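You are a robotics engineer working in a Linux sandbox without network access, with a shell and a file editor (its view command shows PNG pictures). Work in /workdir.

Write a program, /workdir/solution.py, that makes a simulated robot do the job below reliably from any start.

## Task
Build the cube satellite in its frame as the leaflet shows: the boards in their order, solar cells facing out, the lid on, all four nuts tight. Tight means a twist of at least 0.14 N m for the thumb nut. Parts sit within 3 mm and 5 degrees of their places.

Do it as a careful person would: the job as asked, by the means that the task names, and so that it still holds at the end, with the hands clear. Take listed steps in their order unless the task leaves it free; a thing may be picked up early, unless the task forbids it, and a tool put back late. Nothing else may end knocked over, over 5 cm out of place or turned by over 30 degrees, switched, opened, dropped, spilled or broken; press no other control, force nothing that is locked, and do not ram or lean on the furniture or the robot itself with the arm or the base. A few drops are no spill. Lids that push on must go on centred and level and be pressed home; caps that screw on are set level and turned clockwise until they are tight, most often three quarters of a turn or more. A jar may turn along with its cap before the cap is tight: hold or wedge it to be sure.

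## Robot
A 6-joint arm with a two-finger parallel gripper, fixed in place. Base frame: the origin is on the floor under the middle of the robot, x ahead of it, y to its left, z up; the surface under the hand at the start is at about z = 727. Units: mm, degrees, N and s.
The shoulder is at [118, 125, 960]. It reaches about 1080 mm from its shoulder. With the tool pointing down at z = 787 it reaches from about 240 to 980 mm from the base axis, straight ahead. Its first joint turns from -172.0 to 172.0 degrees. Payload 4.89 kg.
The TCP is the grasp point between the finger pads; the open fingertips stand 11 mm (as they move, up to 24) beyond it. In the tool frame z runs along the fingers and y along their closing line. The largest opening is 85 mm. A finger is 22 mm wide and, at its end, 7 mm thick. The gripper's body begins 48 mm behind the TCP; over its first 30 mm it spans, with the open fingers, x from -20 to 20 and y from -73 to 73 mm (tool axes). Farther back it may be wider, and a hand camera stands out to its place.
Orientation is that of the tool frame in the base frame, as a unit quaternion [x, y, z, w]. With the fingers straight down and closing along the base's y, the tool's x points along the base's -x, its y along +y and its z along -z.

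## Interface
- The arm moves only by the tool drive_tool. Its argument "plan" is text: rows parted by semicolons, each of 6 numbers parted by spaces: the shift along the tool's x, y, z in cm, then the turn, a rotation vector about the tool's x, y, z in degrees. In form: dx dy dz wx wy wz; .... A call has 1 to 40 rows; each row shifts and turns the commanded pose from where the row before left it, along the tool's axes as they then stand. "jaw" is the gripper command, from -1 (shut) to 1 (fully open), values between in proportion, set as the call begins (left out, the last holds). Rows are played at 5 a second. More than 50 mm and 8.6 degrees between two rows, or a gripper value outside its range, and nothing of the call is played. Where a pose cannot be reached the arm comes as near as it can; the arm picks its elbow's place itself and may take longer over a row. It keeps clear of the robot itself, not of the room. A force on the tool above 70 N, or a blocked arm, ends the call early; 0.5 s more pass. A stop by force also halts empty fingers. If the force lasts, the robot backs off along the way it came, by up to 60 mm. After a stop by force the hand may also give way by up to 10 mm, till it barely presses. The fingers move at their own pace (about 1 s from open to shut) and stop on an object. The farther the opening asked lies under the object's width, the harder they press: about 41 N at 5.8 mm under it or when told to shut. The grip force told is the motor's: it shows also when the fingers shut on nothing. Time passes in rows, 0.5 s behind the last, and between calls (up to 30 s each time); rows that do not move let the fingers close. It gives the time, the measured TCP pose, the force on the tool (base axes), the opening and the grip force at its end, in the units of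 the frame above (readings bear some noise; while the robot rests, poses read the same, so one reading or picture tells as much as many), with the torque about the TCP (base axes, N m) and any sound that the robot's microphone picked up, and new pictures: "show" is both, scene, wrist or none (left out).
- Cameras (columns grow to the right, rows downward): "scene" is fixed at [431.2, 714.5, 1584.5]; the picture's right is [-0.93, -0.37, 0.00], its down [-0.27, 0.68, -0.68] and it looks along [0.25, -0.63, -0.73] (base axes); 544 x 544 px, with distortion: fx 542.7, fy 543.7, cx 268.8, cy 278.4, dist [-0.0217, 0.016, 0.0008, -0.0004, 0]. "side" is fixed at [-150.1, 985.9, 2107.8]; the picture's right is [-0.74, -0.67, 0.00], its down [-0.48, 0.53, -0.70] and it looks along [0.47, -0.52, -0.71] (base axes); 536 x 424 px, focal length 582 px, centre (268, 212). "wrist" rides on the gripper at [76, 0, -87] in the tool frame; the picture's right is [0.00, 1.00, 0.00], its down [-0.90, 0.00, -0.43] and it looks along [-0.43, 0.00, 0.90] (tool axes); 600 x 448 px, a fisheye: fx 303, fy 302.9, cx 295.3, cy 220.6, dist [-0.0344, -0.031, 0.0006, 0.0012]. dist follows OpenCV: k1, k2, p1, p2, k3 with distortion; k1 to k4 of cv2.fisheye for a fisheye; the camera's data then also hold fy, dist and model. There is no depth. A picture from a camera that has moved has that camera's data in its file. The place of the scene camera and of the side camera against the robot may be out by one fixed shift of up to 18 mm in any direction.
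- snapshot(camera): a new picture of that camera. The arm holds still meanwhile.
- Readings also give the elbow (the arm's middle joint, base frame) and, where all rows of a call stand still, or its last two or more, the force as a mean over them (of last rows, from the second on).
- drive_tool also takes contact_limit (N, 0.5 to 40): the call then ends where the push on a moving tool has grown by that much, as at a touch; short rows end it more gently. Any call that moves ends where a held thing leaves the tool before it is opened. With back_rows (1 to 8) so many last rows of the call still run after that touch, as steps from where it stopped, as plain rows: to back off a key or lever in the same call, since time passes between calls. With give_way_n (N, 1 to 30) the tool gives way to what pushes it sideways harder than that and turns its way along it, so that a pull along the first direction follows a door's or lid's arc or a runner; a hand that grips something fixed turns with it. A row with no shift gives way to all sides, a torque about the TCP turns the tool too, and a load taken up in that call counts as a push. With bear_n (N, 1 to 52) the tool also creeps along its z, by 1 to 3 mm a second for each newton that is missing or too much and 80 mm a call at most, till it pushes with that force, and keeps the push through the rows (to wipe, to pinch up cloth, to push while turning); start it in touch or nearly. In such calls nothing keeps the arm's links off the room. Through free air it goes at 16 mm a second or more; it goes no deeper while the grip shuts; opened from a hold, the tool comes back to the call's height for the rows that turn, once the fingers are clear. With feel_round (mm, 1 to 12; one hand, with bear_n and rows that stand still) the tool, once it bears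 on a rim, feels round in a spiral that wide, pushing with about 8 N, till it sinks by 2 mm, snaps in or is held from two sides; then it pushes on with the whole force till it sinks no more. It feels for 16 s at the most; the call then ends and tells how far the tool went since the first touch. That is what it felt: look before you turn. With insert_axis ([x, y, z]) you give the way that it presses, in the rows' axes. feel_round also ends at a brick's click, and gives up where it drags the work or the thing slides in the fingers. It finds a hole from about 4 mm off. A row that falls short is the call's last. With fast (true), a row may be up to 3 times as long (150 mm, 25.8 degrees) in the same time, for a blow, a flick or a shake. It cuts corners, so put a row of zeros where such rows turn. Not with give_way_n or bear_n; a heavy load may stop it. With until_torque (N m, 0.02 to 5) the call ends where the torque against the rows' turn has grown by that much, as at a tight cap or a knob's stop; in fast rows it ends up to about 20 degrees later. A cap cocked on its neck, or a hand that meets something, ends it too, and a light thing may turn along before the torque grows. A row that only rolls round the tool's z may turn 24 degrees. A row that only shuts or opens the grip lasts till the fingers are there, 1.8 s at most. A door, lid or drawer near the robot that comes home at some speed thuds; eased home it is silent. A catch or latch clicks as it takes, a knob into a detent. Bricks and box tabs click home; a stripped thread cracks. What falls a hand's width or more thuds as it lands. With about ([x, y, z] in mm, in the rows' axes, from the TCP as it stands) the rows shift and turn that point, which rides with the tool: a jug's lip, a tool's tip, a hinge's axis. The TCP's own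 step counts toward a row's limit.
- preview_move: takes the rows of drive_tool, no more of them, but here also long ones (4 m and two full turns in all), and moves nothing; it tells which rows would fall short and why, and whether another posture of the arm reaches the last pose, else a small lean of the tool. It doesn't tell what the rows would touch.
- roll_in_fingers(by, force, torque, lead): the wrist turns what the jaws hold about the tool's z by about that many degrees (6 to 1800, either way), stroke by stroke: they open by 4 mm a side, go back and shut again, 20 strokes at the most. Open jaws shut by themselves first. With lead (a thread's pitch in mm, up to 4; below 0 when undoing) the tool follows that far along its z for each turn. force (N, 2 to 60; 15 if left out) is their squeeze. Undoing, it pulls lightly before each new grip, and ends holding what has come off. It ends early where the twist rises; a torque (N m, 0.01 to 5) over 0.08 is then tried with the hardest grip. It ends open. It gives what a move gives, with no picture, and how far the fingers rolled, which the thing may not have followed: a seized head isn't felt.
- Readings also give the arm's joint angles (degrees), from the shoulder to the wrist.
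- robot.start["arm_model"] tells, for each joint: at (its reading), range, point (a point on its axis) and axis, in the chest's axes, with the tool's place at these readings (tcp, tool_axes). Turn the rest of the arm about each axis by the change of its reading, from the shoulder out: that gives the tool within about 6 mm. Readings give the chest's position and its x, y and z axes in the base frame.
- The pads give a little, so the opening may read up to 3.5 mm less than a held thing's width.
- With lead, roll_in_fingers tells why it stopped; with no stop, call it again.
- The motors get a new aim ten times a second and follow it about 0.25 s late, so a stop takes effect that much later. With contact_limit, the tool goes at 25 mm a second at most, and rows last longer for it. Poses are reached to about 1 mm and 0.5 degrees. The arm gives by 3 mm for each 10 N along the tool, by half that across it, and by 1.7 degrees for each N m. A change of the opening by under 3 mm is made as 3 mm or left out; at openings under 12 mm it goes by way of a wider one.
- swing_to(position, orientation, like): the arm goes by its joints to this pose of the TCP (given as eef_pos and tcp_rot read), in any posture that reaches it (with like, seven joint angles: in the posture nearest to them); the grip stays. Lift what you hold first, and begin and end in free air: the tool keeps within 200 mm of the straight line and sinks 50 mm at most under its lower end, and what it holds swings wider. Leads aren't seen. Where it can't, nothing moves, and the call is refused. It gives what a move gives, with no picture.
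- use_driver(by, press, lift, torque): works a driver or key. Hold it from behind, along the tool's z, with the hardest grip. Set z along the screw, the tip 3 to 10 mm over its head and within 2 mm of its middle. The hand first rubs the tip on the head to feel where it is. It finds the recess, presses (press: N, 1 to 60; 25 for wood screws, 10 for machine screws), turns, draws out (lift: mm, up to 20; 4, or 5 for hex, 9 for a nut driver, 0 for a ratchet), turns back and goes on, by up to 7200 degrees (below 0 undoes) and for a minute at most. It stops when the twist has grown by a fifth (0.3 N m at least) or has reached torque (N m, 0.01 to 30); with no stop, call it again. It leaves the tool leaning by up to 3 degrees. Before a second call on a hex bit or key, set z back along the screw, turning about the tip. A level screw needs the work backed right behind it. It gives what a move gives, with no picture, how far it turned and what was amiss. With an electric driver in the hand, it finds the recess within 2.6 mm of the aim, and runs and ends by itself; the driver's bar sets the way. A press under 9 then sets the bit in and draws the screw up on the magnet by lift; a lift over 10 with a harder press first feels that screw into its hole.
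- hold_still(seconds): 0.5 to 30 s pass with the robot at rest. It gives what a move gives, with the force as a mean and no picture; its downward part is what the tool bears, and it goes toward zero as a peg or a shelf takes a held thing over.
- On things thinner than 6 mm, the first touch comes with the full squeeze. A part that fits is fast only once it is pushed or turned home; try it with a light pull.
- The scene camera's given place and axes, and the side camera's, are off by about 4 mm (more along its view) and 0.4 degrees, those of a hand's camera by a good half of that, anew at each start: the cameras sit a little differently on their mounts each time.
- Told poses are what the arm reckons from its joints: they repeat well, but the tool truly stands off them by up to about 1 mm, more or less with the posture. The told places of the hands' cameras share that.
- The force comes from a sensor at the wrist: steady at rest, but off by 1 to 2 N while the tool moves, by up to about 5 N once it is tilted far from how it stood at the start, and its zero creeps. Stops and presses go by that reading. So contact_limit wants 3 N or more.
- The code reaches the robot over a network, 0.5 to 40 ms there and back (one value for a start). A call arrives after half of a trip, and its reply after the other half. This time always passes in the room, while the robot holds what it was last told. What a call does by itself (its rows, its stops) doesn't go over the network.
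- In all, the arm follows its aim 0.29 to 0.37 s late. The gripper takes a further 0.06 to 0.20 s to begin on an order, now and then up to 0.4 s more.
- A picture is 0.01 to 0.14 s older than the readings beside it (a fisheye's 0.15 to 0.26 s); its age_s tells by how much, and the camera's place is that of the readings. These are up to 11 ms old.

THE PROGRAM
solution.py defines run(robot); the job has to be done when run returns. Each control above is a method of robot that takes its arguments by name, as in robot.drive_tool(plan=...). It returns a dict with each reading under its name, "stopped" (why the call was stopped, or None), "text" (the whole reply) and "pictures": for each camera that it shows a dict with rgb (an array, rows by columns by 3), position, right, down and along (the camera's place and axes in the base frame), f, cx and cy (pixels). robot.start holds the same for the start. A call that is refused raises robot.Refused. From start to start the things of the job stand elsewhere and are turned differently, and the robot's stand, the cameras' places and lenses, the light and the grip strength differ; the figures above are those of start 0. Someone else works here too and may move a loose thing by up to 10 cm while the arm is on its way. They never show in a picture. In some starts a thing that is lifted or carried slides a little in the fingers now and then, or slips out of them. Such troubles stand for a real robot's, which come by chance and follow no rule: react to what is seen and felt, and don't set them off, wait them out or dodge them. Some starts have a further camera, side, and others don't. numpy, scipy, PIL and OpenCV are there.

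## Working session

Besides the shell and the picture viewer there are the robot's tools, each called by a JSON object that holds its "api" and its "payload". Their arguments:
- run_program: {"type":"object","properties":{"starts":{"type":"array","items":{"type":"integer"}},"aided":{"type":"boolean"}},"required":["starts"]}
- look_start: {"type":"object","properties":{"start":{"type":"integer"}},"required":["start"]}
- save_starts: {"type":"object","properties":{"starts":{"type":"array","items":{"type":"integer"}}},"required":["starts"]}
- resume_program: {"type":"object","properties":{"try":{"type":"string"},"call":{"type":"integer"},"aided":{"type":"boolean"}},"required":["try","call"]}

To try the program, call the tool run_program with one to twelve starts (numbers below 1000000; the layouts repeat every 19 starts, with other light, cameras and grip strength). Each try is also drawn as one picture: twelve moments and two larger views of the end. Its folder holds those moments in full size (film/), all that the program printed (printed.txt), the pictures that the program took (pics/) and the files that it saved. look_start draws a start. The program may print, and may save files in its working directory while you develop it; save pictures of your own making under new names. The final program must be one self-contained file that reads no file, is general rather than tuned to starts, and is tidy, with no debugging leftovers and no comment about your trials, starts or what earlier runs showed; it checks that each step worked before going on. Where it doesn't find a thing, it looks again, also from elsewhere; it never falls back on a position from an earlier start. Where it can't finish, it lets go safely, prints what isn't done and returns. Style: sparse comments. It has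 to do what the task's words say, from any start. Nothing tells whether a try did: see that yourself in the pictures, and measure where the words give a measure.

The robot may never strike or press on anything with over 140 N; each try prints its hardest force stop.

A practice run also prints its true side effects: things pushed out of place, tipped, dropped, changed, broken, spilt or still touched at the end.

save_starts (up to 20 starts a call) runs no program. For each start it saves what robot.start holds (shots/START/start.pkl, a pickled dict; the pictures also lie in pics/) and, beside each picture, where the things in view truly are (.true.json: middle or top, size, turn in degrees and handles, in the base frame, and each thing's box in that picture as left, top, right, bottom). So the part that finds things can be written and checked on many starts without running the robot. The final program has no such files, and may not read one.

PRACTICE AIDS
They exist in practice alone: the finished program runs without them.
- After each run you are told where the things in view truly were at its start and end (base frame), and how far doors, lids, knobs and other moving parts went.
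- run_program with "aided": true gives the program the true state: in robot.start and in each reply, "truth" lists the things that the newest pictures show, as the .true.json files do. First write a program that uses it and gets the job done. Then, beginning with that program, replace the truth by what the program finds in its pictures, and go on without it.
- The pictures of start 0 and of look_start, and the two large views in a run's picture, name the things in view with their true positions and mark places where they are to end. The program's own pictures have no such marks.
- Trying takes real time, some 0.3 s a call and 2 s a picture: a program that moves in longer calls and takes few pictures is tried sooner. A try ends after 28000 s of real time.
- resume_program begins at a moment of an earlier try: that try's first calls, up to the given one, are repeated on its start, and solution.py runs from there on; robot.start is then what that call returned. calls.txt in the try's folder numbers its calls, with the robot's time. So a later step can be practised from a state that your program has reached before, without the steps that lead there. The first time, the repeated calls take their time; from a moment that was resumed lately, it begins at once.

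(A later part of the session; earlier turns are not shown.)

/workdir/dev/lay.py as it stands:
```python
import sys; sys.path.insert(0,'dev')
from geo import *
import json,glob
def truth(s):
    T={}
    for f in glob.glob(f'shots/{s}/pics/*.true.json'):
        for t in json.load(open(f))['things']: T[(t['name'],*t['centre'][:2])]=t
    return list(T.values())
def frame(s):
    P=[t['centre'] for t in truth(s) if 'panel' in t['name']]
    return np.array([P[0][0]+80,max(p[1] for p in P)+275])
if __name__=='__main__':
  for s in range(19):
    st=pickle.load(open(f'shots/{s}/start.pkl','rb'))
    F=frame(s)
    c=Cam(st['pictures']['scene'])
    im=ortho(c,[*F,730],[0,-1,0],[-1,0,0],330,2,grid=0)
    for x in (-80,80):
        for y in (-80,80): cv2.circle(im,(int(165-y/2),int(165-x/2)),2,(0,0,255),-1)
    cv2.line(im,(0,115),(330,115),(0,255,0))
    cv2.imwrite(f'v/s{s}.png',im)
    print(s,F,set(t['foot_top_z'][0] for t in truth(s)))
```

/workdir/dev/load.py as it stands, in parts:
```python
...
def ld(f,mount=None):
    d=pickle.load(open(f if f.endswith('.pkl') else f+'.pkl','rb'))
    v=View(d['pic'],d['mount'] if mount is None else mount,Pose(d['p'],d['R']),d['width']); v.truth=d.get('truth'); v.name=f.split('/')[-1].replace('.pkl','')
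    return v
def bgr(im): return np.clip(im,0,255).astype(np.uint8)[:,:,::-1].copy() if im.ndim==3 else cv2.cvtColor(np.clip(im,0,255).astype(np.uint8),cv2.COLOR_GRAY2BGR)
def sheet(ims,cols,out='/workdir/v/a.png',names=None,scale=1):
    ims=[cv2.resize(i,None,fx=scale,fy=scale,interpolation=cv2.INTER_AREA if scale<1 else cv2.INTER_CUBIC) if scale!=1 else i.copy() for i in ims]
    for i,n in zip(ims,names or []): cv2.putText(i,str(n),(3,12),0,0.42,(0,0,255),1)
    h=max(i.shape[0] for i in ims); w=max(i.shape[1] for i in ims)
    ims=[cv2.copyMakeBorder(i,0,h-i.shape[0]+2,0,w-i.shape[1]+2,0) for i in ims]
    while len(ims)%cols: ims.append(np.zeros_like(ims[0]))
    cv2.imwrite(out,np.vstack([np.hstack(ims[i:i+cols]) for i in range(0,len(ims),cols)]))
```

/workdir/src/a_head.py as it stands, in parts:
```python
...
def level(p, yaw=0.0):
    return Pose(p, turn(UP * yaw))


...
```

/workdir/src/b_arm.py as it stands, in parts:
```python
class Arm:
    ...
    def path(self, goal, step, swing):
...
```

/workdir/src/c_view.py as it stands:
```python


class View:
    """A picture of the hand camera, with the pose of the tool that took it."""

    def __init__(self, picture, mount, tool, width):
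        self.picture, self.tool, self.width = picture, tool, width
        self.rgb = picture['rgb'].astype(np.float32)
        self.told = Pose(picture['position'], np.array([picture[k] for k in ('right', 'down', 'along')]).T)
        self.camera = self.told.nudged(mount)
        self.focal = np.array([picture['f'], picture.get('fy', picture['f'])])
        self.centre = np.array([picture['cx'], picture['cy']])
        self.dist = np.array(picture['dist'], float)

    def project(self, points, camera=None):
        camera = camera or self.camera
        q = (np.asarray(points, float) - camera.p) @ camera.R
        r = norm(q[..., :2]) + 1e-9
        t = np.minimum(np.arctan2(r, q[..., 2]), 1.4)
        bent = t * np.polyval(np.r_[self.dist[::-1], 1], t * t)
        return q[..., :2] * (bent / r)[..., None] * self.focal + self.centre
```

View /workdir/v/a.png

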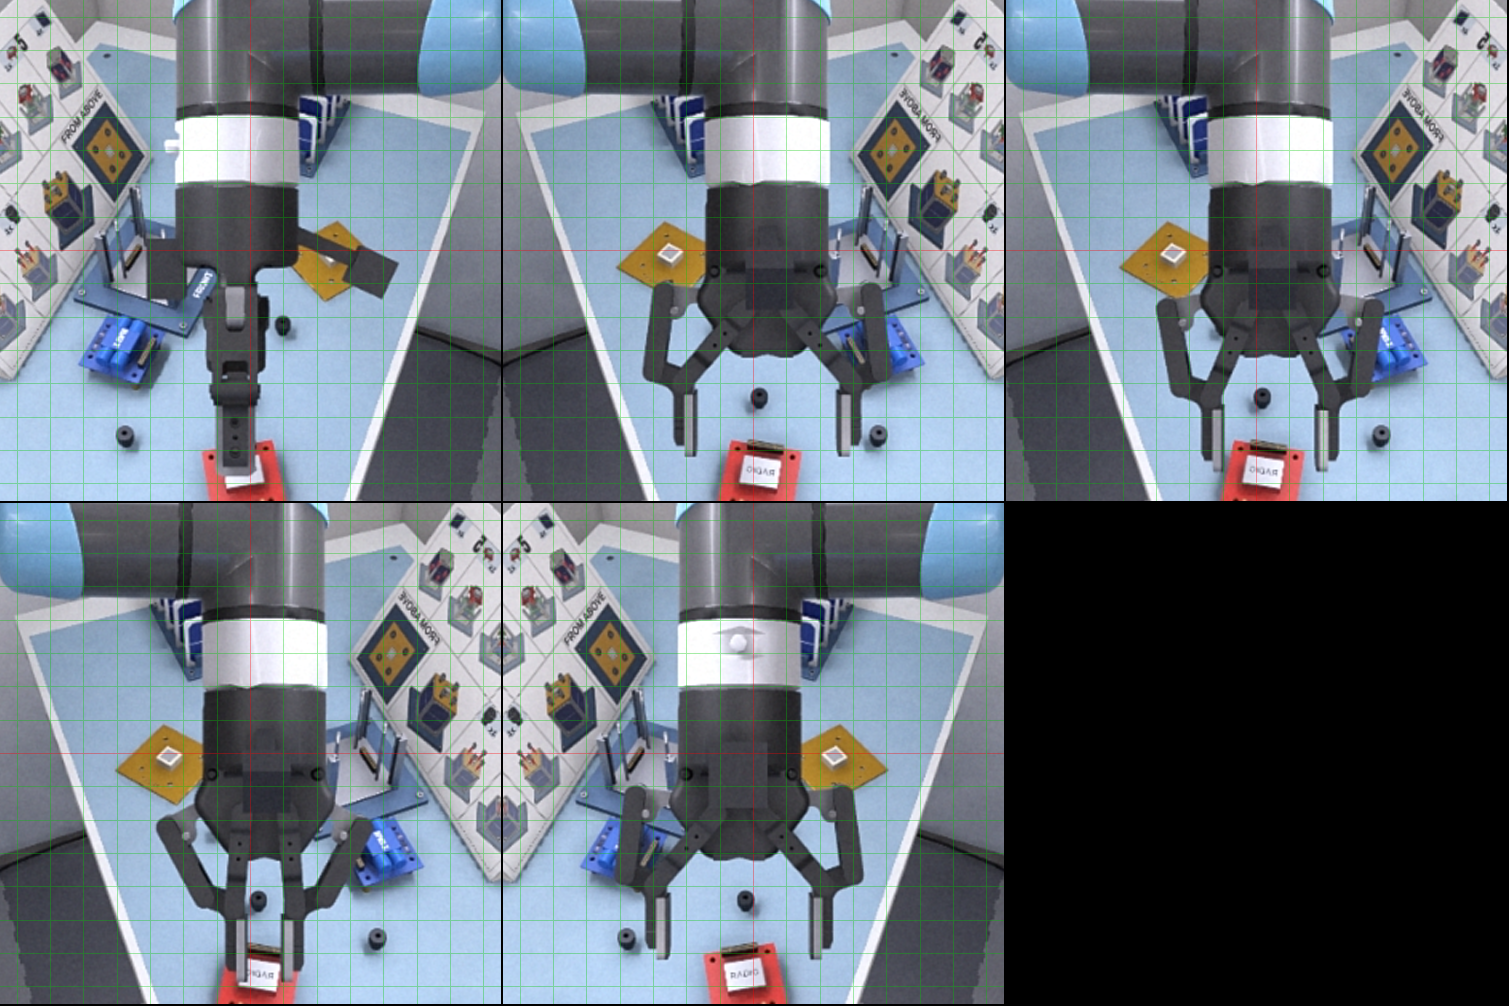

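{"api": "run_program", "payload": {"starts": [1,2,3,4,5,7,8,9,10], "aided": true}}

```text
start 1: the program ran to its end; ended at 125 s after 69 calls; force stops 0; side effects: none; picture: runs/012_start1/film.png
truly, at the start (base frame, mm): battery board middle [851.0, 287.0, 749.0], turned -40.0 degrees; computer board middle [828.0, 100.0, 747.0], turned 102.0 degrees; radio board middle [649.0, -80.0, 746.0], turned 1.0 degrees; solar panel middle [785.0, -305.0, 776.0], turned -180.0 degrees; solar panel middle [785.0, -351.0, 776.0], turned -180.0 degrees; solar panel middle [785.0, -399.0, 776.0], turned 180.0 degrees; solar panel middle [785.0, -445.0, 776.0], turned -180.0 degrees; antenna lid middle [815.0, -195.0, 735.0], turned -119.0 degrees; thumb nut middle [640.0, 132.0, 738.0], turned -72.0 degrees; thumb nut middle [914.0, 127.0, 738.0], turned 22.0 degrees; thumb nut middle [671.0, 195.0, 738.0], turned -134.0 degrees; thumb nut middle [733.0, -72.0, 738.0], turned 47.0 degrees
truly, at the end (base frame, mm): battery board middle [851.0, 287.0, 749.0], turned -40.0 degrees; computer board middle [828.0, 100.0, 747.0], turned 102.0 degrees; radio board middle [649.0, -80.0, 746.0], turned 1.0 degrees; solar panel middle [785.0, -305.0, 776.0], turned -180.0 degrees; solar panel middle [785.0, -351.0, 776.0], turned -180.0 degrees; solar panel middle [785.0, -399.0, 776.0], turned 180.0 degrees; solar panel middle [785.0, -445.0, 776.0], turned -180.0 degrees; antenna lid middle [815.0, -195.0, 735.0], turned -119.0 degrees; thumb nut middle [640.0, 132.0, 738.0], turned -72.0 degrees; thumb nut middle [914.0, 127.0, 738.0], turned 22.0 degrees; thumb nut middle [671.0, 195.0, 738.0], turned -134.0 degrees; thumb nut middle [733.0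, -72.0, 738.0], turned 47.0 degrees; leaflet middle [1076.0, 5.0, 860.0], turned -84.0 degrees
sv3 [ 0.9 -0.1 -1.7] [16.94 16.94 56.6 ] [16.9, 45.4, 0.0, 42.9, 88.3, 89.9, 17.0] None

start 2: the program ran to its end; ended at 127 s after 75 calls; force stops 0; side effects: none; picture: runs/012_start2/film.png
truly, at the start (base frame, mm): battery board middle [744.0, 362.0, 749.0], turned -143.0 degrees; computer board middle [601.0, 146.0, 747.0], turned -12.0 degrees; radio board middle [835.0, 84.0, 746.0], turned -87.0 degrees; solar panel middle [735.0, -305.0, 776.0], turned -180.0 degrees; solar panel middle [735.0, -351.0, 776.0], turned -180.0 degrees; solar panel middle [735.0, -399.0, 776.0], turned 180.0 degrees; solar panel middle [735.0, -445.0, 776.0], turned -180.0 degrees; antenna lid middle [827.0, -211.0, 735.0], turned 149.0 degrees; thumb nut middle [619.0, -13.0, 738.0], turned 73.0 degrees; thumb nut middle [692.0, 182.0, 738.0], turned -134.0 degrees; thumb nut middle [747.0, 193.0, 738.0], turned 135.0 degrees; thumb nut middle [570.0, -135.0, 738.0], turned 166.0 degrees
truly, at the end (base frame, mm): battery board middle [744.0, 362.0, 749.0], turned -143.0 degrees; computer board middle [601.0, 146.0, 747.0], turned -12.0 degrees; radio board middle [835.0, 84.0, 746.0], turned -87.0 degrees; solar panel middle [735.0, -305.0, 776.0], turned -180.0 degrees; solar panel middle [735.0, -351.0, 776.0], turned -180.0 degrees; solar panel middle [735.0, -399.0, 776.0], turned 180.0 degrees; solar panel middle [735.0, -445.0, 776.0], turned -180.0 degrees; antenna lid middle [827.0, -211.0, 735.0], turned 149.0 degrees; thumb nut middle [619.0, -13.0, 738.0], turned 73.0 degrees; thumb nut middle [692.0, 182.0, 738.0], turned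 -134.0 degrees; thumb nut middle [747.0, 193.0, 738.0], turned 135.0 degrees; thumb nut middle [570.0, -135.0, 738.0], turned 166.0 degrees
sv0 [-1.  -0.2  1.2] [-41.65 -41.77 224.85] [-41.6, 16.7, 0.0, 87.2, 103.9, 90.0, -41.7] None
sv2 [ 1.5 -0.2 -0.9] [ -8.03  -7.57 114.17] [-8.0, 34.4, 0.0, 61.5, 95.8, 90.2, -7.6] None
sv4 [ 1.3  1.1 -0.2] [ 22.47  22.47 210.85] [22.5, 19.0, 0.0, 84.4, 103.3, 89.9, 22.5] None

start 3: the program ran to its end; ended at 129 s after 69 calls; force stops 0; side effects: none; picture: runs/012_start3/film.png
truly, at the start (base frame, mm): battery board middle [973.0, 321.0, 749.0], turned -38.0 degrees; computer board middle [843.0, 372.0, 747.0], turned 96.0 degrees; radio board middle [615.0, 247.0, 746.0], turned 130.0 degrees; solar panel middle [785.0, -205.0, 776.0], turned -180.0 degrees; solar panel middle [785.0, -251.0, 776.0], turned -180.0 degrees; solar panel middle [785.0, -299.0, 776.0], turned 180.0 degrees; solar panel middle [785.0, -345.0, 776.0], turned -180.0 degrees; antenna lid middle [664.0, -57.0, 735.0], turned -7.0 degrees; thumb nut middle [713.0, 293.0, 738.0], turned 143.0 degrees; thumb nut middle [894.0, 210.0, 738.0], turned -119.0 degrees; thumb nut middle [706.0, 164.0, 738.0], turned 147.0 degrees; thumb nut middle [787.0, 190.0, 738.0], turned 145.0 degrees
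truly, at the end (base frame, mm): battery board middle [973.0, 321.0, 749.0], turned -38.0 degrees; computer board middle [843.0, 372.0, 747.0], turned 96.0 degrees; radio board middle [615.0, 247.0, 746.0], turned 130.0 degrees; solar panel middle [785.0, -205.0, 776.0], turned -180.0 degrees; solar panel middle [785.0, -251.0, 776.0], turned -180.0 degrees; solar panel middle [785.0, -299.0, 776.0], turned 180.0 degrees; solar panel middle [785.0, -345.0, 776.0], turned -180.0 degrees; antenna lid middle [664.0, -57.0, 735.0], turned -7.0 degrees; thumb nut middle [713.0, 293.0, 738.0], turned 143.0 degrees; thumb nut middle [894.0, 210.0, 738.0], turned -119.0 degrees; thumb nut middle [706.0, 164.0, 738.0], turned 147.0 degrees; thumb nut middle [787.0, 190.0, 738.0], turned 145.0 degrees; leaflet middle [1075.0, -43.0, 860.0], turned -93.0 degrees

start 4: the program ran to its end; ended at 125 s after 75 calls; force stops 0; side effects: none; picture: runs/012_start4/film.png
truly, at the start (base frame, mm): battery board middle [838.0, 143.0, 749.0], turned -177.0 degrees; computer board middle [924.0, 312.0, 747.0], turned -19.0 degrees; radio board middle [759.0, 251.0, 746.0], turned -69.0 degrees; solar panel middle [735.0, -255.0, 776.0], turned 180.0 degrees; solar panel middle [735.0, -301.0, 776.0], turned 180.0 degrees; solar panel middle [735.0, -349.0, 776.0], turned 180.0 degrees; solar panel middle [735.0, -395.0, 776.0], turned 180.0 degrees; antenna lid middle [618.0, -99.0, 735.0], turned -150.0 degrees; thumb nut middle [687.0, 365.0, 738.0], turned -95.0 degrees; thumb nut middle [567.0, 59.0, 738.0], turned 138.0 degrees; thumb nut middle [590.0, 269.0, 738.0], turned 69.0 degrees; thumb nut middle [663.0, 93.0, 738.0], turned -6.0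 degrees
truly, at the end (base frame, mm): battery board middle [838.0, 143.0, 749.0], turned -177.0 degrees; computer board middle [924.0, 312.0, 747.0], turned -19.0 degrees; radio board middle [759.0, 251.0, 746.0], turned -69.0 degrees; solar panel middle [735.0, -255.0, 776.0], turned 180.0 degrees; solar panel middle [735.0, -301.0, 776.0], turned 180.0 degrees; solar panel middle [735.0, -349.0, 776.0], turned 180.0 degrees; solar panel middle [735.0, -395.0, 776.0], turned 180.0 degrees; antenna lid middle [618.0, -99.0, 735.0], turned -150.0 degrees; thumb nut middle [634.0, 301.0, 738.0], turned -97.0 degrees; thumb nut middle [567.0, 59.0, 738.0], turned 138.0 degrees; thumb nut middle [590.0, 269.0, 738.0], turned 69.0 degrees; thumb nut middle [663.0, 93.0, 738.0], turned -6.0 degrees; leaflet middle [1018.0, 14.0, 860.0], turned -90.0 degrees
sv1 [-0.9  1.1  0.7] [-31.69 -31.58  63.17] [-31.7, 43.7, 0.0, 45.4, 89.2, 90.0, -31.6] None
sv2 [-1.5  0.6  0.8] [ -8.07  -7.95 116.37] [-8.1, 33.9, 0.0, 62.0, 95.9, 90.0, -8.0] None
sv3 [-2.7  0.6  0.3] [17.05 16.59 58.32] [17.1, 44.8, 0.0, 43.7, 88.5, 90.0, 16.6] None
computer0_b [-0.6  1.   1.3] [ 11.54 -59.49   8.09] [11.5, 71.5, 0.0, 16.0, 90.8, 90.0, -59.5] None

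start 5: the program ran to its end; ended at 136 s after 69 calls; force stops 0; side effects: none; picture: runs/012_start5/film.png
truly, at the start (base frame, mm): battery board middle [599.0, 84.0, 749.0], turned 44.0 degrees; computer board middle [785.0, 256.0, 747.0], turned 109.0 degrees; radio board middle [775.0, 123.0, 746.0], turned -157.0 degrees; solar panel middle [685.0, -305.0, 776.0], turned 180.0 degrees; solar panel middle [685.0, -351.0, 776.0], turned 180.0 degrees; solar panel middle [685.0, -399.0, 776.0], turned 180.0 degrees; solar panel middle [685.0, -445.0, 776.0], turned 180.0 degrees; antenna lid middle [765.0, -191.0, 735.0], turned 104.0 degrees; thumb nut middle [667.0, -169.0, 738.0], turned -105.0 degrees; thumb nut middle [495.0, 199.0, 738.0], turned 18.0 degrees; thumb nut middle [619.0, -49.0, 738.0], turned -124.0 degrees; thumb nut middle [478.0, -111.0, 738.0], turned -41.0 degrees
truly, at the end (base frame, mm): battery board middle [599.0, 84.0, 749.0], turned 44.0 degrees; computer board middle [785.0, 256.0, 747.0], turned 109.0 degrees; radio board middle [775.0, 123.0, 746.0], turned -157.0 degrees; solar panel middle [685.0, -305.0, 776.0], turned 180.0 degrees; solar panel middle [685.0, -351.0, 776.0], turned 180.0 degrees; solar panel middle [685.0, -399.0, 776.0], turned 180.0 degrees; solar panel middle [685.0, -445.0, 776.0], turned 180.0 degrees; antenna lid middle [765.0, -191.0, 735.0], turned 104.0 degrees; thumb nut middle [667.0, -169.0, 738.0], turned -105.0 degrees; thumb nut middle [495.0, 199.0, 738.0], turned 18.0 degrees; thumb nut middle [619.0, -49.0, 738.0], turned -124.0 degrees; thumb nut middle [478.0, -111.0, 738.0], turned -41.0 degrees
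rk0 [ 0.7  0.1 -1.4] [-41.61 -41.61 174.81] [-41.6, 37.2, 0.0, 76.5, 113.9, 89.7, -41.6] None

start 7: the program ran to its end; ended at 123 s after 63 calls; force stops 0; side effects: none; picture: runs/012_start7/film.png
truly, at the start (base frame, mm): battery board middle [895.0, 144.0, 749.0], turned 7.0 degrees; computer board middle [695.0, 219.0, 747.0], turned 82.0 degrees; radio board middle [613.0, -144.0, 746.0], turned 103.0 degrees; solar panel middle [785.0, -355.0, 776.0], turned -180.0 degrees; solar panel middle [785.0, -401.0, 776.0], turned -180.0 degrees; solar panel middle [785.0, -449.0, 776.0], turned 180.0 degrees; solar panel middle [785.0, -495.0, 776.0], turned -180.0 degrees; antenna lid middle [693.0, 37.0, 735.0], turned -41.0 degrees; thumb nut middle [933.0, 67.0, 738.0], turned -42.0 degrees; thumb nut middle [729.0, -256.0, 738.0], turned -93.0 degrees; thumb nut middle [733.0, -186.0, 738.0], turned -21.0 degrees; thumb nut middle [821.0, -238.0, 738.0], turned 122.0 degrees
truly, at the end (base frame, mm): battery board middle [895.0, 144.0, 749.0], turned 7.0 degrees; computer board middle [695.0, 219.0, 747.0], turned 82.0 degrees; radio board middle [613.0, -144.0, 746.0], turned 103.0 degrees; solar panel middle [785.0, -355.0, 776.0], turned -180.0 degrees; solar panel middle [785.0, -401.0, 776.0], turned -180.0 degrees; solar panel middle [785.0, -449.0, 776.0], turned 180.0 degrees; solar panel middle [785.0, -495.0, 776.0], turned -180.0 degrees; antenna lid middle [693.0, 37.0, 735.0], turned -41.0 degrees; thumb nut middle [933.0, 67.0, 738.0], turned -42.0 degrees; thumb nut middle [729.0, -256.0, 738.0], turned -93.0 degrees; thumb nut middle [733.0, -186.0, 738.0], turned -21.0 degrees; thumb nut middle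 [821.0, -238.0, 738.0], turned 122.0 degrees; leaflet middle [1092.0, -192.0, 860.0], turned -97.0 degrees
computer0_b [-0.5 -0.4  1.4] [   7.41 -159.85  238.4 ] [7.4, 31.5, 0.0, 89.8, 121.5, 89.9, -159.9] None
thumb0_a [ 0.1 -0.4  1.6] [-4.42 -0.17 32.85] [-4.4, 62.0, 0.0, 32.5, 94.4, 90.1, -0.1] None

start 8: the program ran to its end; ended at 130 s after 69 calls; force stops 0; side effects: none; picture: runs/012_start8/film.png
truly, at the start (base frame, mm): battery board middle [676.0, 550.0, 749.0], turned 114.0 degrees; computer board middle [603.0, 387.0, 747.0], turned -95.0 degrees; radio board middle [673.0, 271.0, 746.0], turned -89.0 degrees; solar panel middle [685.0, -155.0, 776.0], turned 180.0 degrees; solar panel middle [685.0, -201.0, 776.0], turned 180.0 degrees; solar panel middle [685.0, -249.0, 776.0], turned 180.0 degrees; solar panel middle [685.0, -295.0, 776.0], turned 180.0 degrees; antenna lid middle [543.0, -45.0, 735.0], turned 83.0 degrees; thumb nut middle [584.0, 160.0, 738.0], turned -39.0 degrees; thumb nut middle [851.0, 311.0, 738.0], turned 91.0 degrees; thumb nut middle [635.0, -34.0, 738.0], turned -152.0 degrees; thumb nut middle [626.0, 169.0, 738.0], turned 154.0 degrees
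truly, at the end (base frame, mm): battery board middle [676.0, 550.0, 749.0], turned 114.0 degrees; computer board middle [603.0, 387.0, 747.0], turned -95.0 degrees; radio board middle [673.0, 271.0, 746.0], turned -89.0 degrees; solar panel middle [685.0, -155.0, 776.0], turned 180.0 degrees; solar panel middle [685.0, -201.0, 776.0], turned 180.0 degrees; solar panel middle [685.0, -249.0, 776.0], turned 180.0 degrees; solar panel middle [685.0, -295.0, 776.0], turned 180.0 degrees; antenna lid middle [543.0, -45.0, 735.0], turned 83.0 degrees; thumb nut middle [584.0, 160.0, 738.0], turned -39.0 degrees; thumb nut middle [851.0, 311.0, 738.0], turned 91.0 degrees; thumb nut middle [635.0, -34.0, 738.0], turned -152.0 degrees; thumb nut middle [626.0, 169.0, 738.0], turned 154.0 degrees; leaflet middle [949.0, 42.0, 860.0], turned -88.0 degrees
sv3 [ 0.8  0.2 -1.4] [16.97 16.97 56.34] [17.0, 45.4, 0.0, 42.7, 88.1, 90.0, 17.0] None

start 9: the program ran to its end; ended at 121 s after 66 calls; force stops 0; side effects: none; picture: runs/012_start9/film.png
truly, at the start (base frame, mm): battery board middle [746.0, 345.0, 749.0], turned -116.0 degrees; computer board middle [602.0, 509.0, 747.0], turned -147.0 degrees; radio board middle [627.0, 235.0, 746.0], turned 90.0 degrees; solar panel middle [685.0, -155.0, 776.0], turned -180.0 degrees; solar panel middle [685.0, -201.0, 776.0], turned -180.0 degrees; solar panel middle [685.0, -249.0, 776.0], turned 180.0 degrees; solar panel middle [685.0, -295.0, 776.0], turned -180.0 degrees; antenna lid middle [672.0, -62.0, 735.0], turned -108.0 degrees; thumb nut middle [648.0, 42.0, 738.0], turned 33.0 degrees; thumb nut middle [700.0, 213.0, 738.0], turned -100.0 degrees; thumb nut middle [587.0, 138.0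, 738.0], turned -18.0 degrees; thumb nut middle [551.0, -65.0, 738.0], turned 156.0 degrees
truly, at the end (base frame, mm): battery board middle [746.0, 345.0, 749.0], turned -116.0 degrees; computer board middle [602.0, 509.0, 747.0], turned -147.0 degrees; radio board middle [627.0, 235.0, 746.0], turned 90.0 degrees; solar panel middle [685.0, -155.0, 776.0], turned -180.0 degrees; solar panel middle [685.0, -201.0, 776.0], turned -180.0 degrees; solar panel middle [685.0, -249.0, 776.0], turned 180.0 degrees; solar panel middle [685.0, -295.0, 776.0], turned -180.0 degrees; antenna lid middle [672.0, -62.0, 735.0], turned -108.0 degrees; thumb nut middle [648.0, 42.0, 738.0], turned 33.0 degrees; thumb nut middle [700.0, 213.0, 738.0], turned -100.0 degrees; thumb nut middle [587.0, 138.0, 738.0], turned -18.0 degrees; thumb nut middle [551.0, -65.0, 738.0], turned 156.0 degrees; leaflet middle [952.0, 118.0, 860.0], turned -83.0 degrees
sv2 [-0.8 -0.2 -1.3] [ -8.11  -8.45 116.59] [-8.1, 34.0, 0.0, 62.1, 96.1, 90.0, -8.5] None
fr0 [0.4 1.5 0. ] [ -1.07  -1.52 211.26] [-1.1, 34.3, 0.0, 84.5, 118.7, 89.9, -1.5] None

start 10: the program ran to its end; ended at 110 s after 63 calls; force stops 0; side effects: none; picture: runs/012_start10/film.png
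truly, at the start (base frame, mm): battery board middle [712.0, 202.0, 749.0], turned -97.0 degrees; computer board middle [671.0, 382.0, 747.0], turned -138.0 degrees; radio board middle [849.0, 199.0, 746.0], turned -161.0 degrees; solar panel middle [785.0, -255.0, 776.0], turned 180.0 degrees; solar panel middle [785.0, -301.0, 776.0], turned 180.0 degrees; solar panel middle [785.0, -349.0, 776.0], turned 180.0 degrees; solar panel middle [785.0, -395.0, 776.0], turned 180.0 degrees; antenna lid middle [651.0, -243.0, 735.0], turned -169.0 degrees; thumb nut middle [896.0, 388.0, 738.0], turned 126.0 degrees; thumb nut middle [744.0, 120.0, 738.0], turned 159.0 degrees; thumb nut middle [726.0, 18.0, 738.0], turned 131.0 degrees; thumb nut middle [871.0, -189.0, 738.0], turned 21.0 degrees
truly, at the end (base frame, mm): battery board middle [712.0, 202.0, 749.0], turned -97.0 degrees; computer board middle [671.0, 382.0, 747.0], turned -138.0 degrees; radio board middle [849.0, 199.0, 746.0], turned -161.0 degrees; solar panel middle [785.0, -255.0, 776.0], turned 180.0 degrees; solar panel middle [785.0, -301.0, 776.0], turned 180.0 degrees; solar panel middle [785.0, -349.0, 776.0], turned 180.0 degrees; solar panel middle [785.0, -395.0, 776.0], turned 180.0 degrees; antenna lid middle [651.0, -243.0, 735.0], turned -169.0 degrees; thumb nut middle [896.0, 388.0, 738.0], turned 126.0 degrees; thumb nut middle [744.0, 120.0, 738.0], turned 159.0 degrees; thumb nut middle [726.0, 18.0, 738.0], turned 131.0 degrees; thumb nut middle [871.0, -189.0, 738.0], turned 21.0 degrees
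sv3 [-1.2  0.1 -1.4] [17.09 16.74 57.43] [17.1, 45.1, 0.0, 43.3, 88.3, 90.2, 16.8] None
```

{"api": "run_program", "payload": {"starts": [11,12,13,14,15,16,17,18], "aided": true}}

```text
start 11: the program ran to its end; ended at 145 s after 75 calls; force stops 0; side effects: none; picture: runs/013_start11/film.png
truly, at the start (base frame, mm): battery board middle [814.0, 173.0, 749.0], turned -38.0 degrees; computer board middle [865.0, 329.0, 747.0], turned 62.0 degrees; radio board middle [655.0, 85.0, 746.0], turned 108.0 degrees; solar panel middle [785.0, -305.0, 776.0], turned -180.0 degrees; solar panel middle [785.0, -351.0, 776.0], turned -180.0 degrees; solar panel middle [785.0, -399.0, 776.0], turned 180.0 degrees; solar panel middle [785.0, -445.0, 776.0], turned -180.0 degrees; antenna lid middle [806.0, -199.0, 735.0], turned 94.0 degrees; thumb nut middle [742.0, 290.0, 738.0], turned 40.0 degrees; thumb nut middle [694.0, -174.0, 738.0], turned 173.0 degrees; thumb nut middle [572.0, 199.0, 738.0], turned -65.0 degrees; thumb nut middle [691.0, -123.0, 738.0], turned 173.0 degrees
truly, at the end (base frame, mm): battery board middle [814.0, 173.0, 749.0], turned -38.0 degrees; computer board middle [865.0, 329.0, 747.0], turned 62.0 degrees; radio board middle [655.0, 85.0, 746.0], turned 108.0 degrees; solar panel middle [785.0, -305.0, 776.0], turned -180.0 degrees; solar panel middle [785.0, -351.0, 776.0], turned -180.0 degrees; solar panel middle [785.0, -399.0, 776.0], turned 180.0 degrees; solar panel middle [785.0, -445.0, 776.0], turned -180.0 degrees; antenna lid middle [806.0, -199.0, 735.0], turned 94.0 degrees; thumb nut middle [742.0, 290.0, 738.0], turned 40.0 degrees; thumb nut middle [694.0, -174.0, 738.0], turned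 173.0 degrees; thumb nut middle [572.0, 199.0, 738.0], turned -65.0 degrees; thumb nut middle [691.0, -123.0, 738.0], turned 173.0 degrees

start 12: the program ran to its end; ended at 125 s after 72 calls; force stops 0; side effects: none; picture: runs/013_start12/film.png
truly, at the start (base frame, mm): battery board middle [534.0, 206.0, 749.0], turned -135.0 degrees; computer board middle [636.0, 405.0, 747.0], turned -95.0 degrees; radio board middle [772.0, 128.0, 746.0], turned -169.0 degrees; solar panel middle [685.0, -305.0, 776.0], turned -180.0 degrees; solar panel middle [685.0, -351.0, 776.0], turned -180.0 degrees; solar panel middle [685.0, -399.0, 776.0], turned 180.0 degrees; solar panel middle [685.0, -445.0, 776.0], turned -180.0 degrees; antenna lid middle [579.0, -179.0, 735.0], turned 102.0 degrees; thumb nut middle [688.0, 205.0, 738.0], turned 90.0 degrees; thumb nut middle [657.0, 153.0, 738.0], turned 149.0 degrees; thumb nut middle [603.0, -42.0, 738.0], turned -25.0 degrees; thumb nut middle [852.0, -185.0, 738.0], turned 165.0 degrees
truly, at the end (base frame, mm): battery board middle [534.0, 206.0, 749.0], turned -135.0 degrees; computer board middle [636.0, 405.0, 747.0], turned -95.0 degrees; radio board middle [772.0, 128.0, 746.0], turned -169.0 degrees; solar panel middle [685.0, -305.0, 776.0], turned -180.0 degrees; solar panel middle [685.0, -351.0, 776.0], turned -180.0 degrees; solar panel middle [685.0, -399.0, 776.0], turned 180.0 degrees; solar panel middle [685.0, -445.0, 776.0], turned -180.0 degrees; antenna lid middle [579.0, -179.0, 735.0], turned 102.0 degrees; thumb nut middle [688.0, 205.0, 738.0], turned 90.0 degrees; thumb nut middle [657.0, 153.0, 738.0], turned 149.0 degrees; thumb nut middle [603.0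, -42.0, 738.0], turned -25.0 degrees; thumb nut middle [852.0, -185.0, 738.0], turned 165.0 degrees

start 13: the program ran to its end; ended at 124 s after 69 calls; force stops 0; side effects: none; picture: runs/013_start13/film.png
truly, at the start (base frame, mm): battery board middle [664.0, 95.0, 749.0], turned -92.0 degrees; computer board middle [663.0, 377.0, 747.0], turned -166.0 degrees; radio board middle [943.0, 336.0, 746.0], turned -65.0 degrees; solar panel middle [735.0, -255.0, 776.0], turned -180.0 degrees; solar panel middle [735.0, -301.0, 776.0], turned -180.0 degrees; solar panel middle [735.0, -349.0, 776.0], turned 180.0 degrees; solar panel middle [735.0, -395.0, 776.0], turned -180.0 degrees; antenna lid middle [609.0, -29.0, 735.0], turned 94.0 degrees; thumb nut middle [545.0, 91.0, 738.0], turned 22.0 degrees; thumb nut middle [746.0, -178.0, 738.0], turned 99.0 degrees; thumb nut middle [728.0, -137.0, 738.0], turned 133.0 degrees; thumb nut middle [720.0, 221.0, 738.0], turned -28.0 degrees
truly, at the end (base frame, mm): battery board middle [664.0, 95.0, 749.0], turned -92.0 degrees; computer board middle [663.0, 377.0, 747.0], turned -166.0 degrees; radio board middle [943.0, 336.0, 746.0], turned -65.0 degrees; solar panel middle [735.0, -255.0, 776.0], turned -180.0 degrees; solar panel middle [735.0, -301.0, 776.0], turned -180.0 degrees; solar panel middle [735.0, -349.0, 776.0], turned 180.0 degrees; solar panel middle [735.0, -395.0, 776.0], turned -180.0 degrees; antenna lid middle [609.0, -29.0, 735.0], turned 94.0 degrees; thumb nut middle [545.0, 91.0, 738.0], turned 22.0 degrees; thumb nut middle [746.0, -178.0, 738.0], turned 99.0 degrees; thumb nut middle [728.0, -137.0, 738.0], turned 133.0 degrees; thumb nut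 middle [720.0, 221.0, 738.0], turned -28.0 degrees; leaflet middle [1019.0, -76.0, 860.0], turned -91.0 degrees

start 14: the program ran to its end; ended at 132 s after 66 calls; force stops 0; side effects: none; picture: runs/013_start14/film.png
truly, at the start (base frame, mm): battery board middle [840.0, 159.0, 749.0], turned 103.0 degrees; computer board middle [703.0, 280.0, 747.0], turned -8.0 degrees; radio board middle [684.0, 63.0, 746.0], turned -14.0 degrees; solar panel middle [785.0, -305.0, 776.0], turned -180.0 degrees; solar panel middle [785.0, -351.0, 776.0], turned -180.0 degrees; solar panel middle [785.0, -399.0, 776.0], turned 180.0 degrees; solar panel middle [785.0, -445.0, 776.0], turned -180.0 degrees; antenna lid middle [834.0, -193.0, 735.0], turned 72.0 degrees; thumb nut middle [726.0, -189.0, 738.0], turned -12.0 degrees; thumb nut middle [623.0, -51.0, 738.0], turned 1.0 degrees; thumb nut middle [949.0, -378.0, 738.0], turned -47.0 degrees; thumb nut middle [670.0, -240.0, 738.0], turned 126.0 degrees
truly, at the end (base frame, mm): battery board middle [840.0, 159.0, 749.0], turned 103.0 degrees; computer board middle [703.0, 280.0, 747.0], turned -8.0 degrees; radio board middle [684.0, 63.0, 746.0], turned -14.0 degrees; solar panel middle [785.0, -305.0, 776.0], turned -180.0 degrees; solar panel middle [785.0, -351.0, 776.0], turned -180.0 degrees; solar panel middle [785.0, -399.0, 776.0], turned 180.0 degrees; solar panel middle [785.0, -445.0, 776.0], turned -180.0 degrees; antenna lid middle [834.0, -193.0, 735.0], turned 72.0 degrees; thumb nut middle [726.0, -189.0, 738.0], turned -12.0 degrees; thumb nut middle [623.0, -51.0, 738.0], turned 1.0 degrees; thumb nut middle [949.0, -378.0, 738.0], turned -47.0 degrees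; thumb nut middle [670.0, -240.0, 738.0], turned 126.0 degrees
radio0_a [-0.2  0.3 -1.5] [ -6.57   0.09 279.94] [-6.6, 25.8, 0.0, 97.9, 124.1, 90.0, 0.2] None

start 15: the program ran to its end; ended at 124 s after 66 calls; force stops 0; side effects: none; picture: runs/013_start15/film.png
truly, at the start (base frame, mm): battery board middle [761.0, 397.0, 749.0], turned -1.0 degrees; computer board middle [824.0, 244.0, 747.0], turned -99.0 degrees; radio board middle [689.0, 79.0, 746.0], turned -33.0 degrees; solar panel middle [835.0, -205.0, 776.0], turned 180.0 degrees; solar panel middle [835.0, -251.0, 776.0], turned 180.0 degrees; solar panel middle [835.0, -299.0, 776.0], turned 180.0 degrees; solar panel middle [835.0, -345.0, 776.0], turned 180.0 degrees; antenna lid middle [733.0, -73.0, 735.0], turned 105.0 degrees; thumb nut middle [969.0, 207.0, 738.0], turned -121.0 degrees; thumb nut middle [883.0, -89.0, 738.0], turned 76.0 degrees; thumb nut middle [740.0, 225.0, 738.0], turned 58.0 degrees; thumb nut middle [968.0, 282.0, 738.0], turned -98.0 degrees
truly, at the end (base frame, mm): battery board middle [761.0, 397.0, 749.0], turned -1.0 degrees; computer board middle [824.0, 244.0, 747.0], turned -99.0 degrees; radio board middle [689.0, 79.0, 746.0], turned -33.0 degrees; solar panel middle [835.0, -205.0, 776.0], turned 180.0 degrees; solar panel middle [835.0, -251.0, 776.0], turned 180.0 degrees; solar panel middle [835.0, -299.0, 776.0], turned 180.0 degrees; solar panel middle [835.0, -345.0, 776.0], turned 180.0 degrees; antenna lid middle [733.0, -73.0, 735.0], turned 105.0 degrees; thumb nut middle [969.0, 207.0, 738.0], turned -121.0 degrees; thumb nut middle [883.0, -89.0, 738.0], turned 76.0 degrees; thumb nut middle [740.0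, 225.0, 738.0], turned 58.0 degrees; thumb nut middle [968.0, 282.0, 738.0], turned -98.0 degrees; leaflet middle [1144.0, -5.0, 860.0], turned -96.0 degrees
sv0 [-1.1 -0.4 -1.3] [-41.67 -41.67 226.35] [-41.7, 16.7, 0.0, 87.5, 104.2, 90.0, -41.6] None

start 16: the program ran to its end; ended at 121 s after 66 calls; force stops 0; side effects: none; picture: runs/013_start16/film.png
truly, at the start (base frame, mm): battery board middle [645.0, 354.0, 749.0], turned -84.0 degrees; computer board middle [744.0, 497.0, 747.0], turned 159.0 degrees; radio board middle [772.0, 255.0, 746.0], turned -124.0 degrees; solar panel middle [735.0, -205.0, 776.0], turned 180.0 degrees; solar panel middle [735.0, -251.0, 776.0], turned 180.0 degrees; solar panel middle [735.0, -299.0, 776.0], turned 180.0 degrees; solar panel middle [735.0, -345.0, 776.0], turned 180.0 degrees; antenna lid middle [616.0, 48.0, 735.0], turned 16.0 degrees; thumb nut middle [923.0, 399.0, 738.0], turned -122.0 degrees; thumb nut middle [790.0, 360.0, 738.0], turned -138.0 degrees; thumb nut middle [723.0, -48.0, 738.0], turned -54.0 degrees; thumb nut middle [651.0, 186.0, 738.0], turned 61.0 degrees
truly, at the end (base frame, mm): battery board middle [645.0, 354.0, 749.0], turned -84.0 degrees; computer board middle [744.0, 497.0, 747.0], turned 159.0 degrees; radio board middle [772.0, 255.0, 746.0], turned -124.0 degrees; solar panel middle [735.0, -205.0, 776.0], turned 180.0 degrees; solar panel middle [735.0, -251.0, 776.0], turned 180.0 degrees; solar panel middle [735.0, -299.0, 776.0], turned 180.0 degrees; solar panel middle [735.0, -345.0, 776.0], turned 180.0 degrees; antenna lid middle [616.0, 48.0, 735.0], turned 16.0 degrees; thumb nut middle [923.0, 399.0, 738.0], turned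 -122.0 degrees; thumb nut middle [790.0, 360.0, 738.0], turned -138.0 degrees; thumb nut middle [723.0, -48.0, 738.0], turned -54.0 degrees; thumb nut middle [651.0, 186.0, 738.0], turned 61.0 degrees
sv2 [-1.6 -0.2 -0.2] [ -8.14  -8.14 116.79] [-8.1, 33.9, 0.0, 62.1, 96.0, 90.0, -8.1] None
sv3 [-2.   0.2  0. ] [17.   16.54 57.98] [17.0, 44.9, 0.0, 43.5, 88.4, 89.9, 16.6] None

start 17: the program ran to its end; ended at 124 s after 66 calls; force stops 0; side effects: none; picture: runs/013_start17/film.png
truly, at the start (base frame, mm): battery board middle [904.0, 166.0, 749.0], turned -85.0 degrees; computer board middle [960.0, 314.0, 747.0], turned 139.0 degrees; radio board middle [706.0, 116.0, 746.0], turned 102.0 degrees; solar panel middle [835.0, -305.0, 776.0], turned 180.0 degrees; solar panel middle [835.0, -351.0, 776.0], turned 180.0 degrees; solar panel middle [835.0, -399.0, 776.0], turned 180.0 degrees; solar panel middle [835.0, -445.0, 776.0], turned 180.0 degrees; antenna lid middle [747.0, -173.0, 735.0], turned -94.0 degrees; thumb nut middle [745.0, 288.0, 738.0], turned 21.0 degrees; thumb nut middle [738.0, -275.0, 738.0], turned -51.0 degrees; thumb nut middle [756.0, -410.0, 738.0], turned 109.0 degrees; thumb nut middle [782.0, 44.0, 738.0], turned 120.0 degrees
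truly, at the end (base frame, mm): battery board middle [904.0, 166.0, 749.0], turned -85.0 degrees; computer board middle [960.0, 314.0, 747.0], turned 139.0 degrees; radio board middle [706.0, 116.0, 746.0], turned 102.0 degrees; solar panel middle [835.0, -305.0, 776.0], turned 180.0 degrees; solar panel middle [835.0, -351.0, 776.0], turned 180.0 degrees; solar panel middle [835.0, -399.0, 776.0], turned 180.0 degrees; solar panel middle [835.0, -445.0, 776.0], turned 180.0 degrees; antenna lid middle [747.0, -173.0, 735.0], turned -94.0 degrees; thumb nut middle [745.0, 288.0, 738.0], turned 21.0 degrees; thumb nut middle [738.0, -275.0, 738.0], turned -51.0 degrees; thumb nut middle [756.0, -410.0, 738.0], turned 109.0 degrees; thumb nut middle [782.0, 44.0, 738.0], turned 120.0 degrees; leaflet middle [1116.0, 3.0, 860.0], turned -81.0 degrees
sv2 [-2.3  0.1  0.1] [ -8.03  -8.37 117.37] [-8.1, 33.8, 0.0, 62.2, 96.1, 90.2, -8.5] None
sv3 [-1.8  1.1  0. ] [17.12 17.12 57.66] [17.1, 45.0, 0.0, 43.4, 88.4, 90.0, 17.1] None
fr3 [ 0.2  1.  -1.2] [ -10.91 -101.23   54.29] [-10.9, 57.7, 0.0, 42.1, 99.7, 90.1, -101.2] None

start 18: the program ran to its end; ended at 124 s after 66 calls; force stops 0; side effects: none; picture: runs/013_start18/film.png
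truly, at the start (base frame, mm): battery board middle [717.0, 319.0, 749.0], turned -139.0 degrees; computer board middle [844.0, 466.0, 747.0], turned 159.0 degrees; radio board middle [702.0, 189.0, 746.0], turned 140.0 degrees; solar panel middle [835.0, -255.0, 776.0], turned -180.0 degrees; solar panel middle [835.0, -301.0, 776.0], turned -180.0 degrees; solar panel middle [835.0, -349.0, 776.0], turned 180.0 degrees; solar panel middle [835.0, -395.0, 776.0], turned -180.0 degrees; antenna lid middle [819.0, -138.0, 735.0], turned -145.0 degrees; thumb nut middle [889.0, 128.0, 738.0], turned 11.0 degrees; thumb nut middle [794.0, 202.0, 738.0], turned 160.0 degrees; thumb nut middle [674.0, -199.0, 738.0], turned 144.0 degrees; thumb nut middle [795.0, 138.0, 738.0], turned -116.0 degrees
truly, at the end (base frame, mm): battery board middle [717.0, 319.0, 749.0], turned -139.0 degrees; computer board middle [844.0, 466.0, 747.0], turned 159.0 degrees; radio board middle [702.0, 189.0, 746.0], turned 140.0 degrees; solar panel middle [835.0, -255.0, 776.0], turned -180.0 degrees; solar panel middle [835.0, -301.0, 776.0], turned -180.0 degrees; solar panel middle [835.0, -349.0, 776.0], turned 180.0 degrees; solar panel middle [835.0, -395.0, 776.0], turned -180.0 degrees; antenna lid middle [819.0, -138.0, 735.0], turned -145.0 degrees; thumb nut middle [889.0, 128.0, 738.0], turned 11.0 degrees; thumb nut middle [794.0, 202.0, 738.0], turned 160.0 degrees; thumb nut middle [674.0, -199.0, 738.0], turned 144.0 degrees; thumb nut middle [795.0, 138.0, 738.0], turned -116.0 degrees; leaflet middle [1142.0, 42.0, 860.0], turned -94.0 degrees
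computer0_a [-1.5 -0.6 -0.8] [22.27 -0.11  9.44] [22.3, 70.2, 0.0, 17.2, 89.6, 90.0, -0.2] None
```

```bash
cd /workdir; mkdir -p ds; for d in runs/011_* runs/012_* runs/013_*; do ln -sfn ../$d ds/${d##*start}; done; ls ds; python3 - <<'E'
import sys; sys.path.insert(0,'/workdir/dev')
from load import *
V=[ld(f'ds/{s}/sv{i}') for s in (5,17) for i in range(6)]
sheet([bgr(v.rgb) for v in V],4,scale=.68)
E
```

```text
0
1
10
11
12
13
14
15
16
17
18
2
3
4
5
6
7
8
9
```

View /workdir/v/a.png

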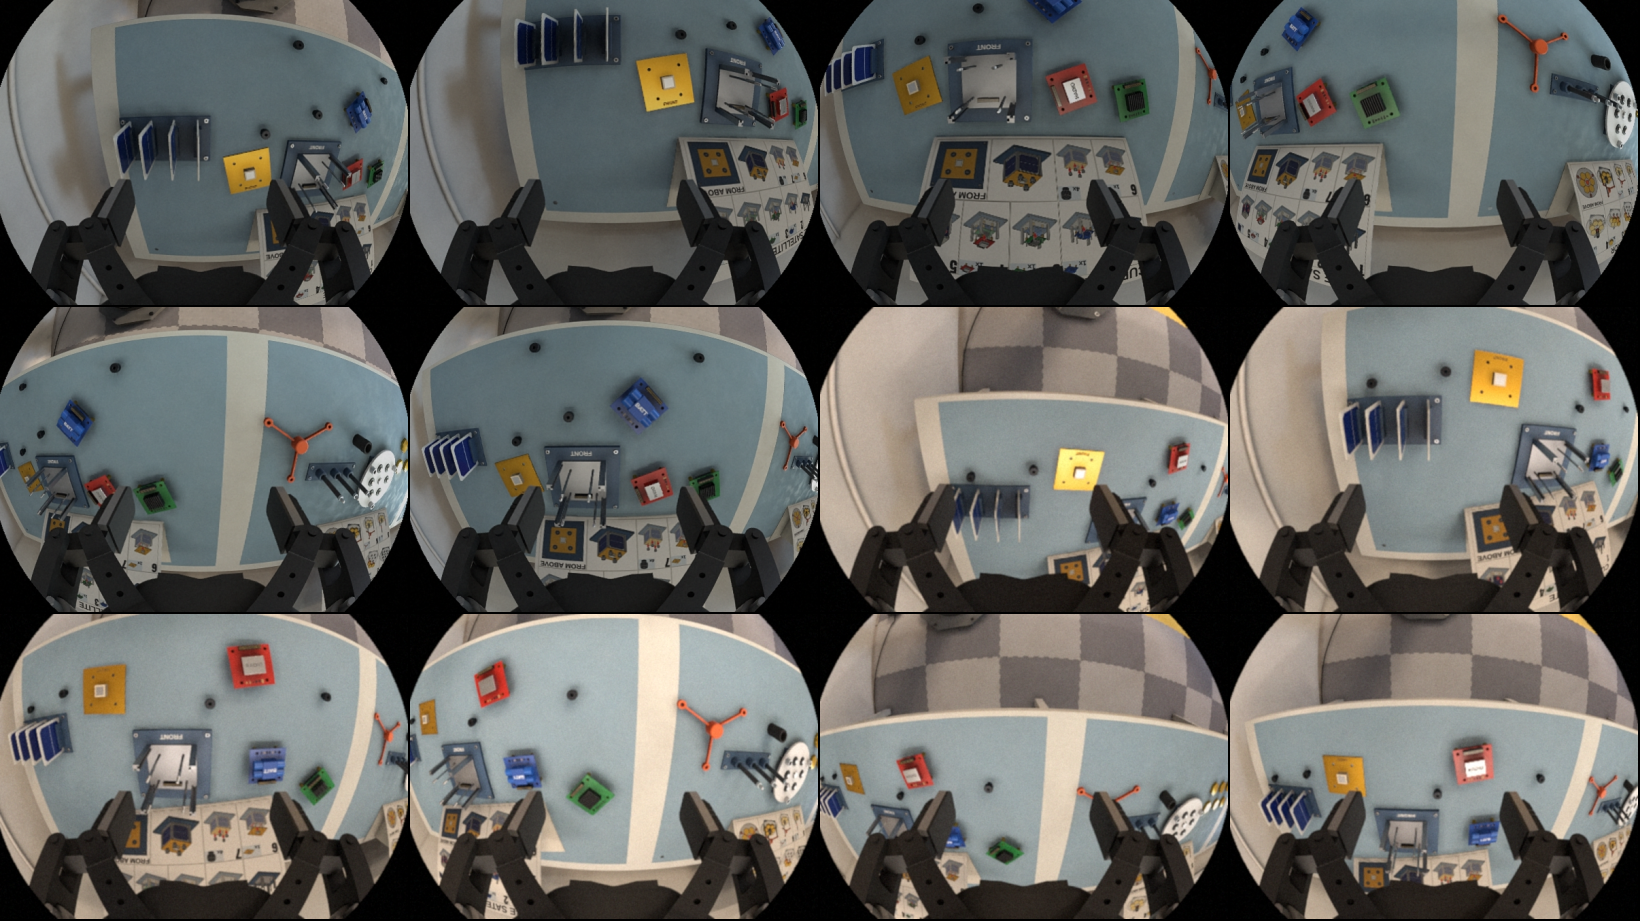

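```bash
cd /workdir; cat >> src/c_view.py <<'E'

    def sample(self, points, image=None):
        uv = self.project(points).astype(np.float32)
        return lookup(self.rgb if image is None else image, uv)

    def plan(self, pose, half, step):
        """The square round a pose, seen along its z; rows go along its x."""
        return self.sample(pose(grid(half, step)))


def lookup(image, uv):
    flat = uv.reshape(-1, 2).astype(np.float32)
    padded = np.pad(flat, ((0, -len(flat) % 1024), (0, 0))).reshape(-1, 1024, 2)
    values = cv2.remap(image, padded, None, cv2.INTER_LINEAR)
    return values.reshape(-1, *image.shape[2:])[:len(flat)].reshape(uv.shape[:-1] + image.shape[2:])


def grid(half, step):
    t = np.arange(-round(half / step), round(half / step) + 1) * step
    return np.stack(np.meshgrid(t, t, [0.0], indexing='ij'), -1)[:, :, 0]
E
cat >> dev/load.py <<'E'
import lay as _lay
def frame_of(s): return _lay.frame(s%19)
E
python3 - <<'E'
import sys; sys.path.insert(0,'/workdir/dev')
from load import *
ims=[];nm=[]
for s in range(19):
    for n in ('fr0','fr3'):
        v=ld(f'ds/{s}/{n}'); ims.append(bgr(v.plan(level([*frame_of(s),735]),100,1))); nm.append(f'{s}{n}')
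sheet(ims,8,names=nm)
E
```

```text
(no output)
```

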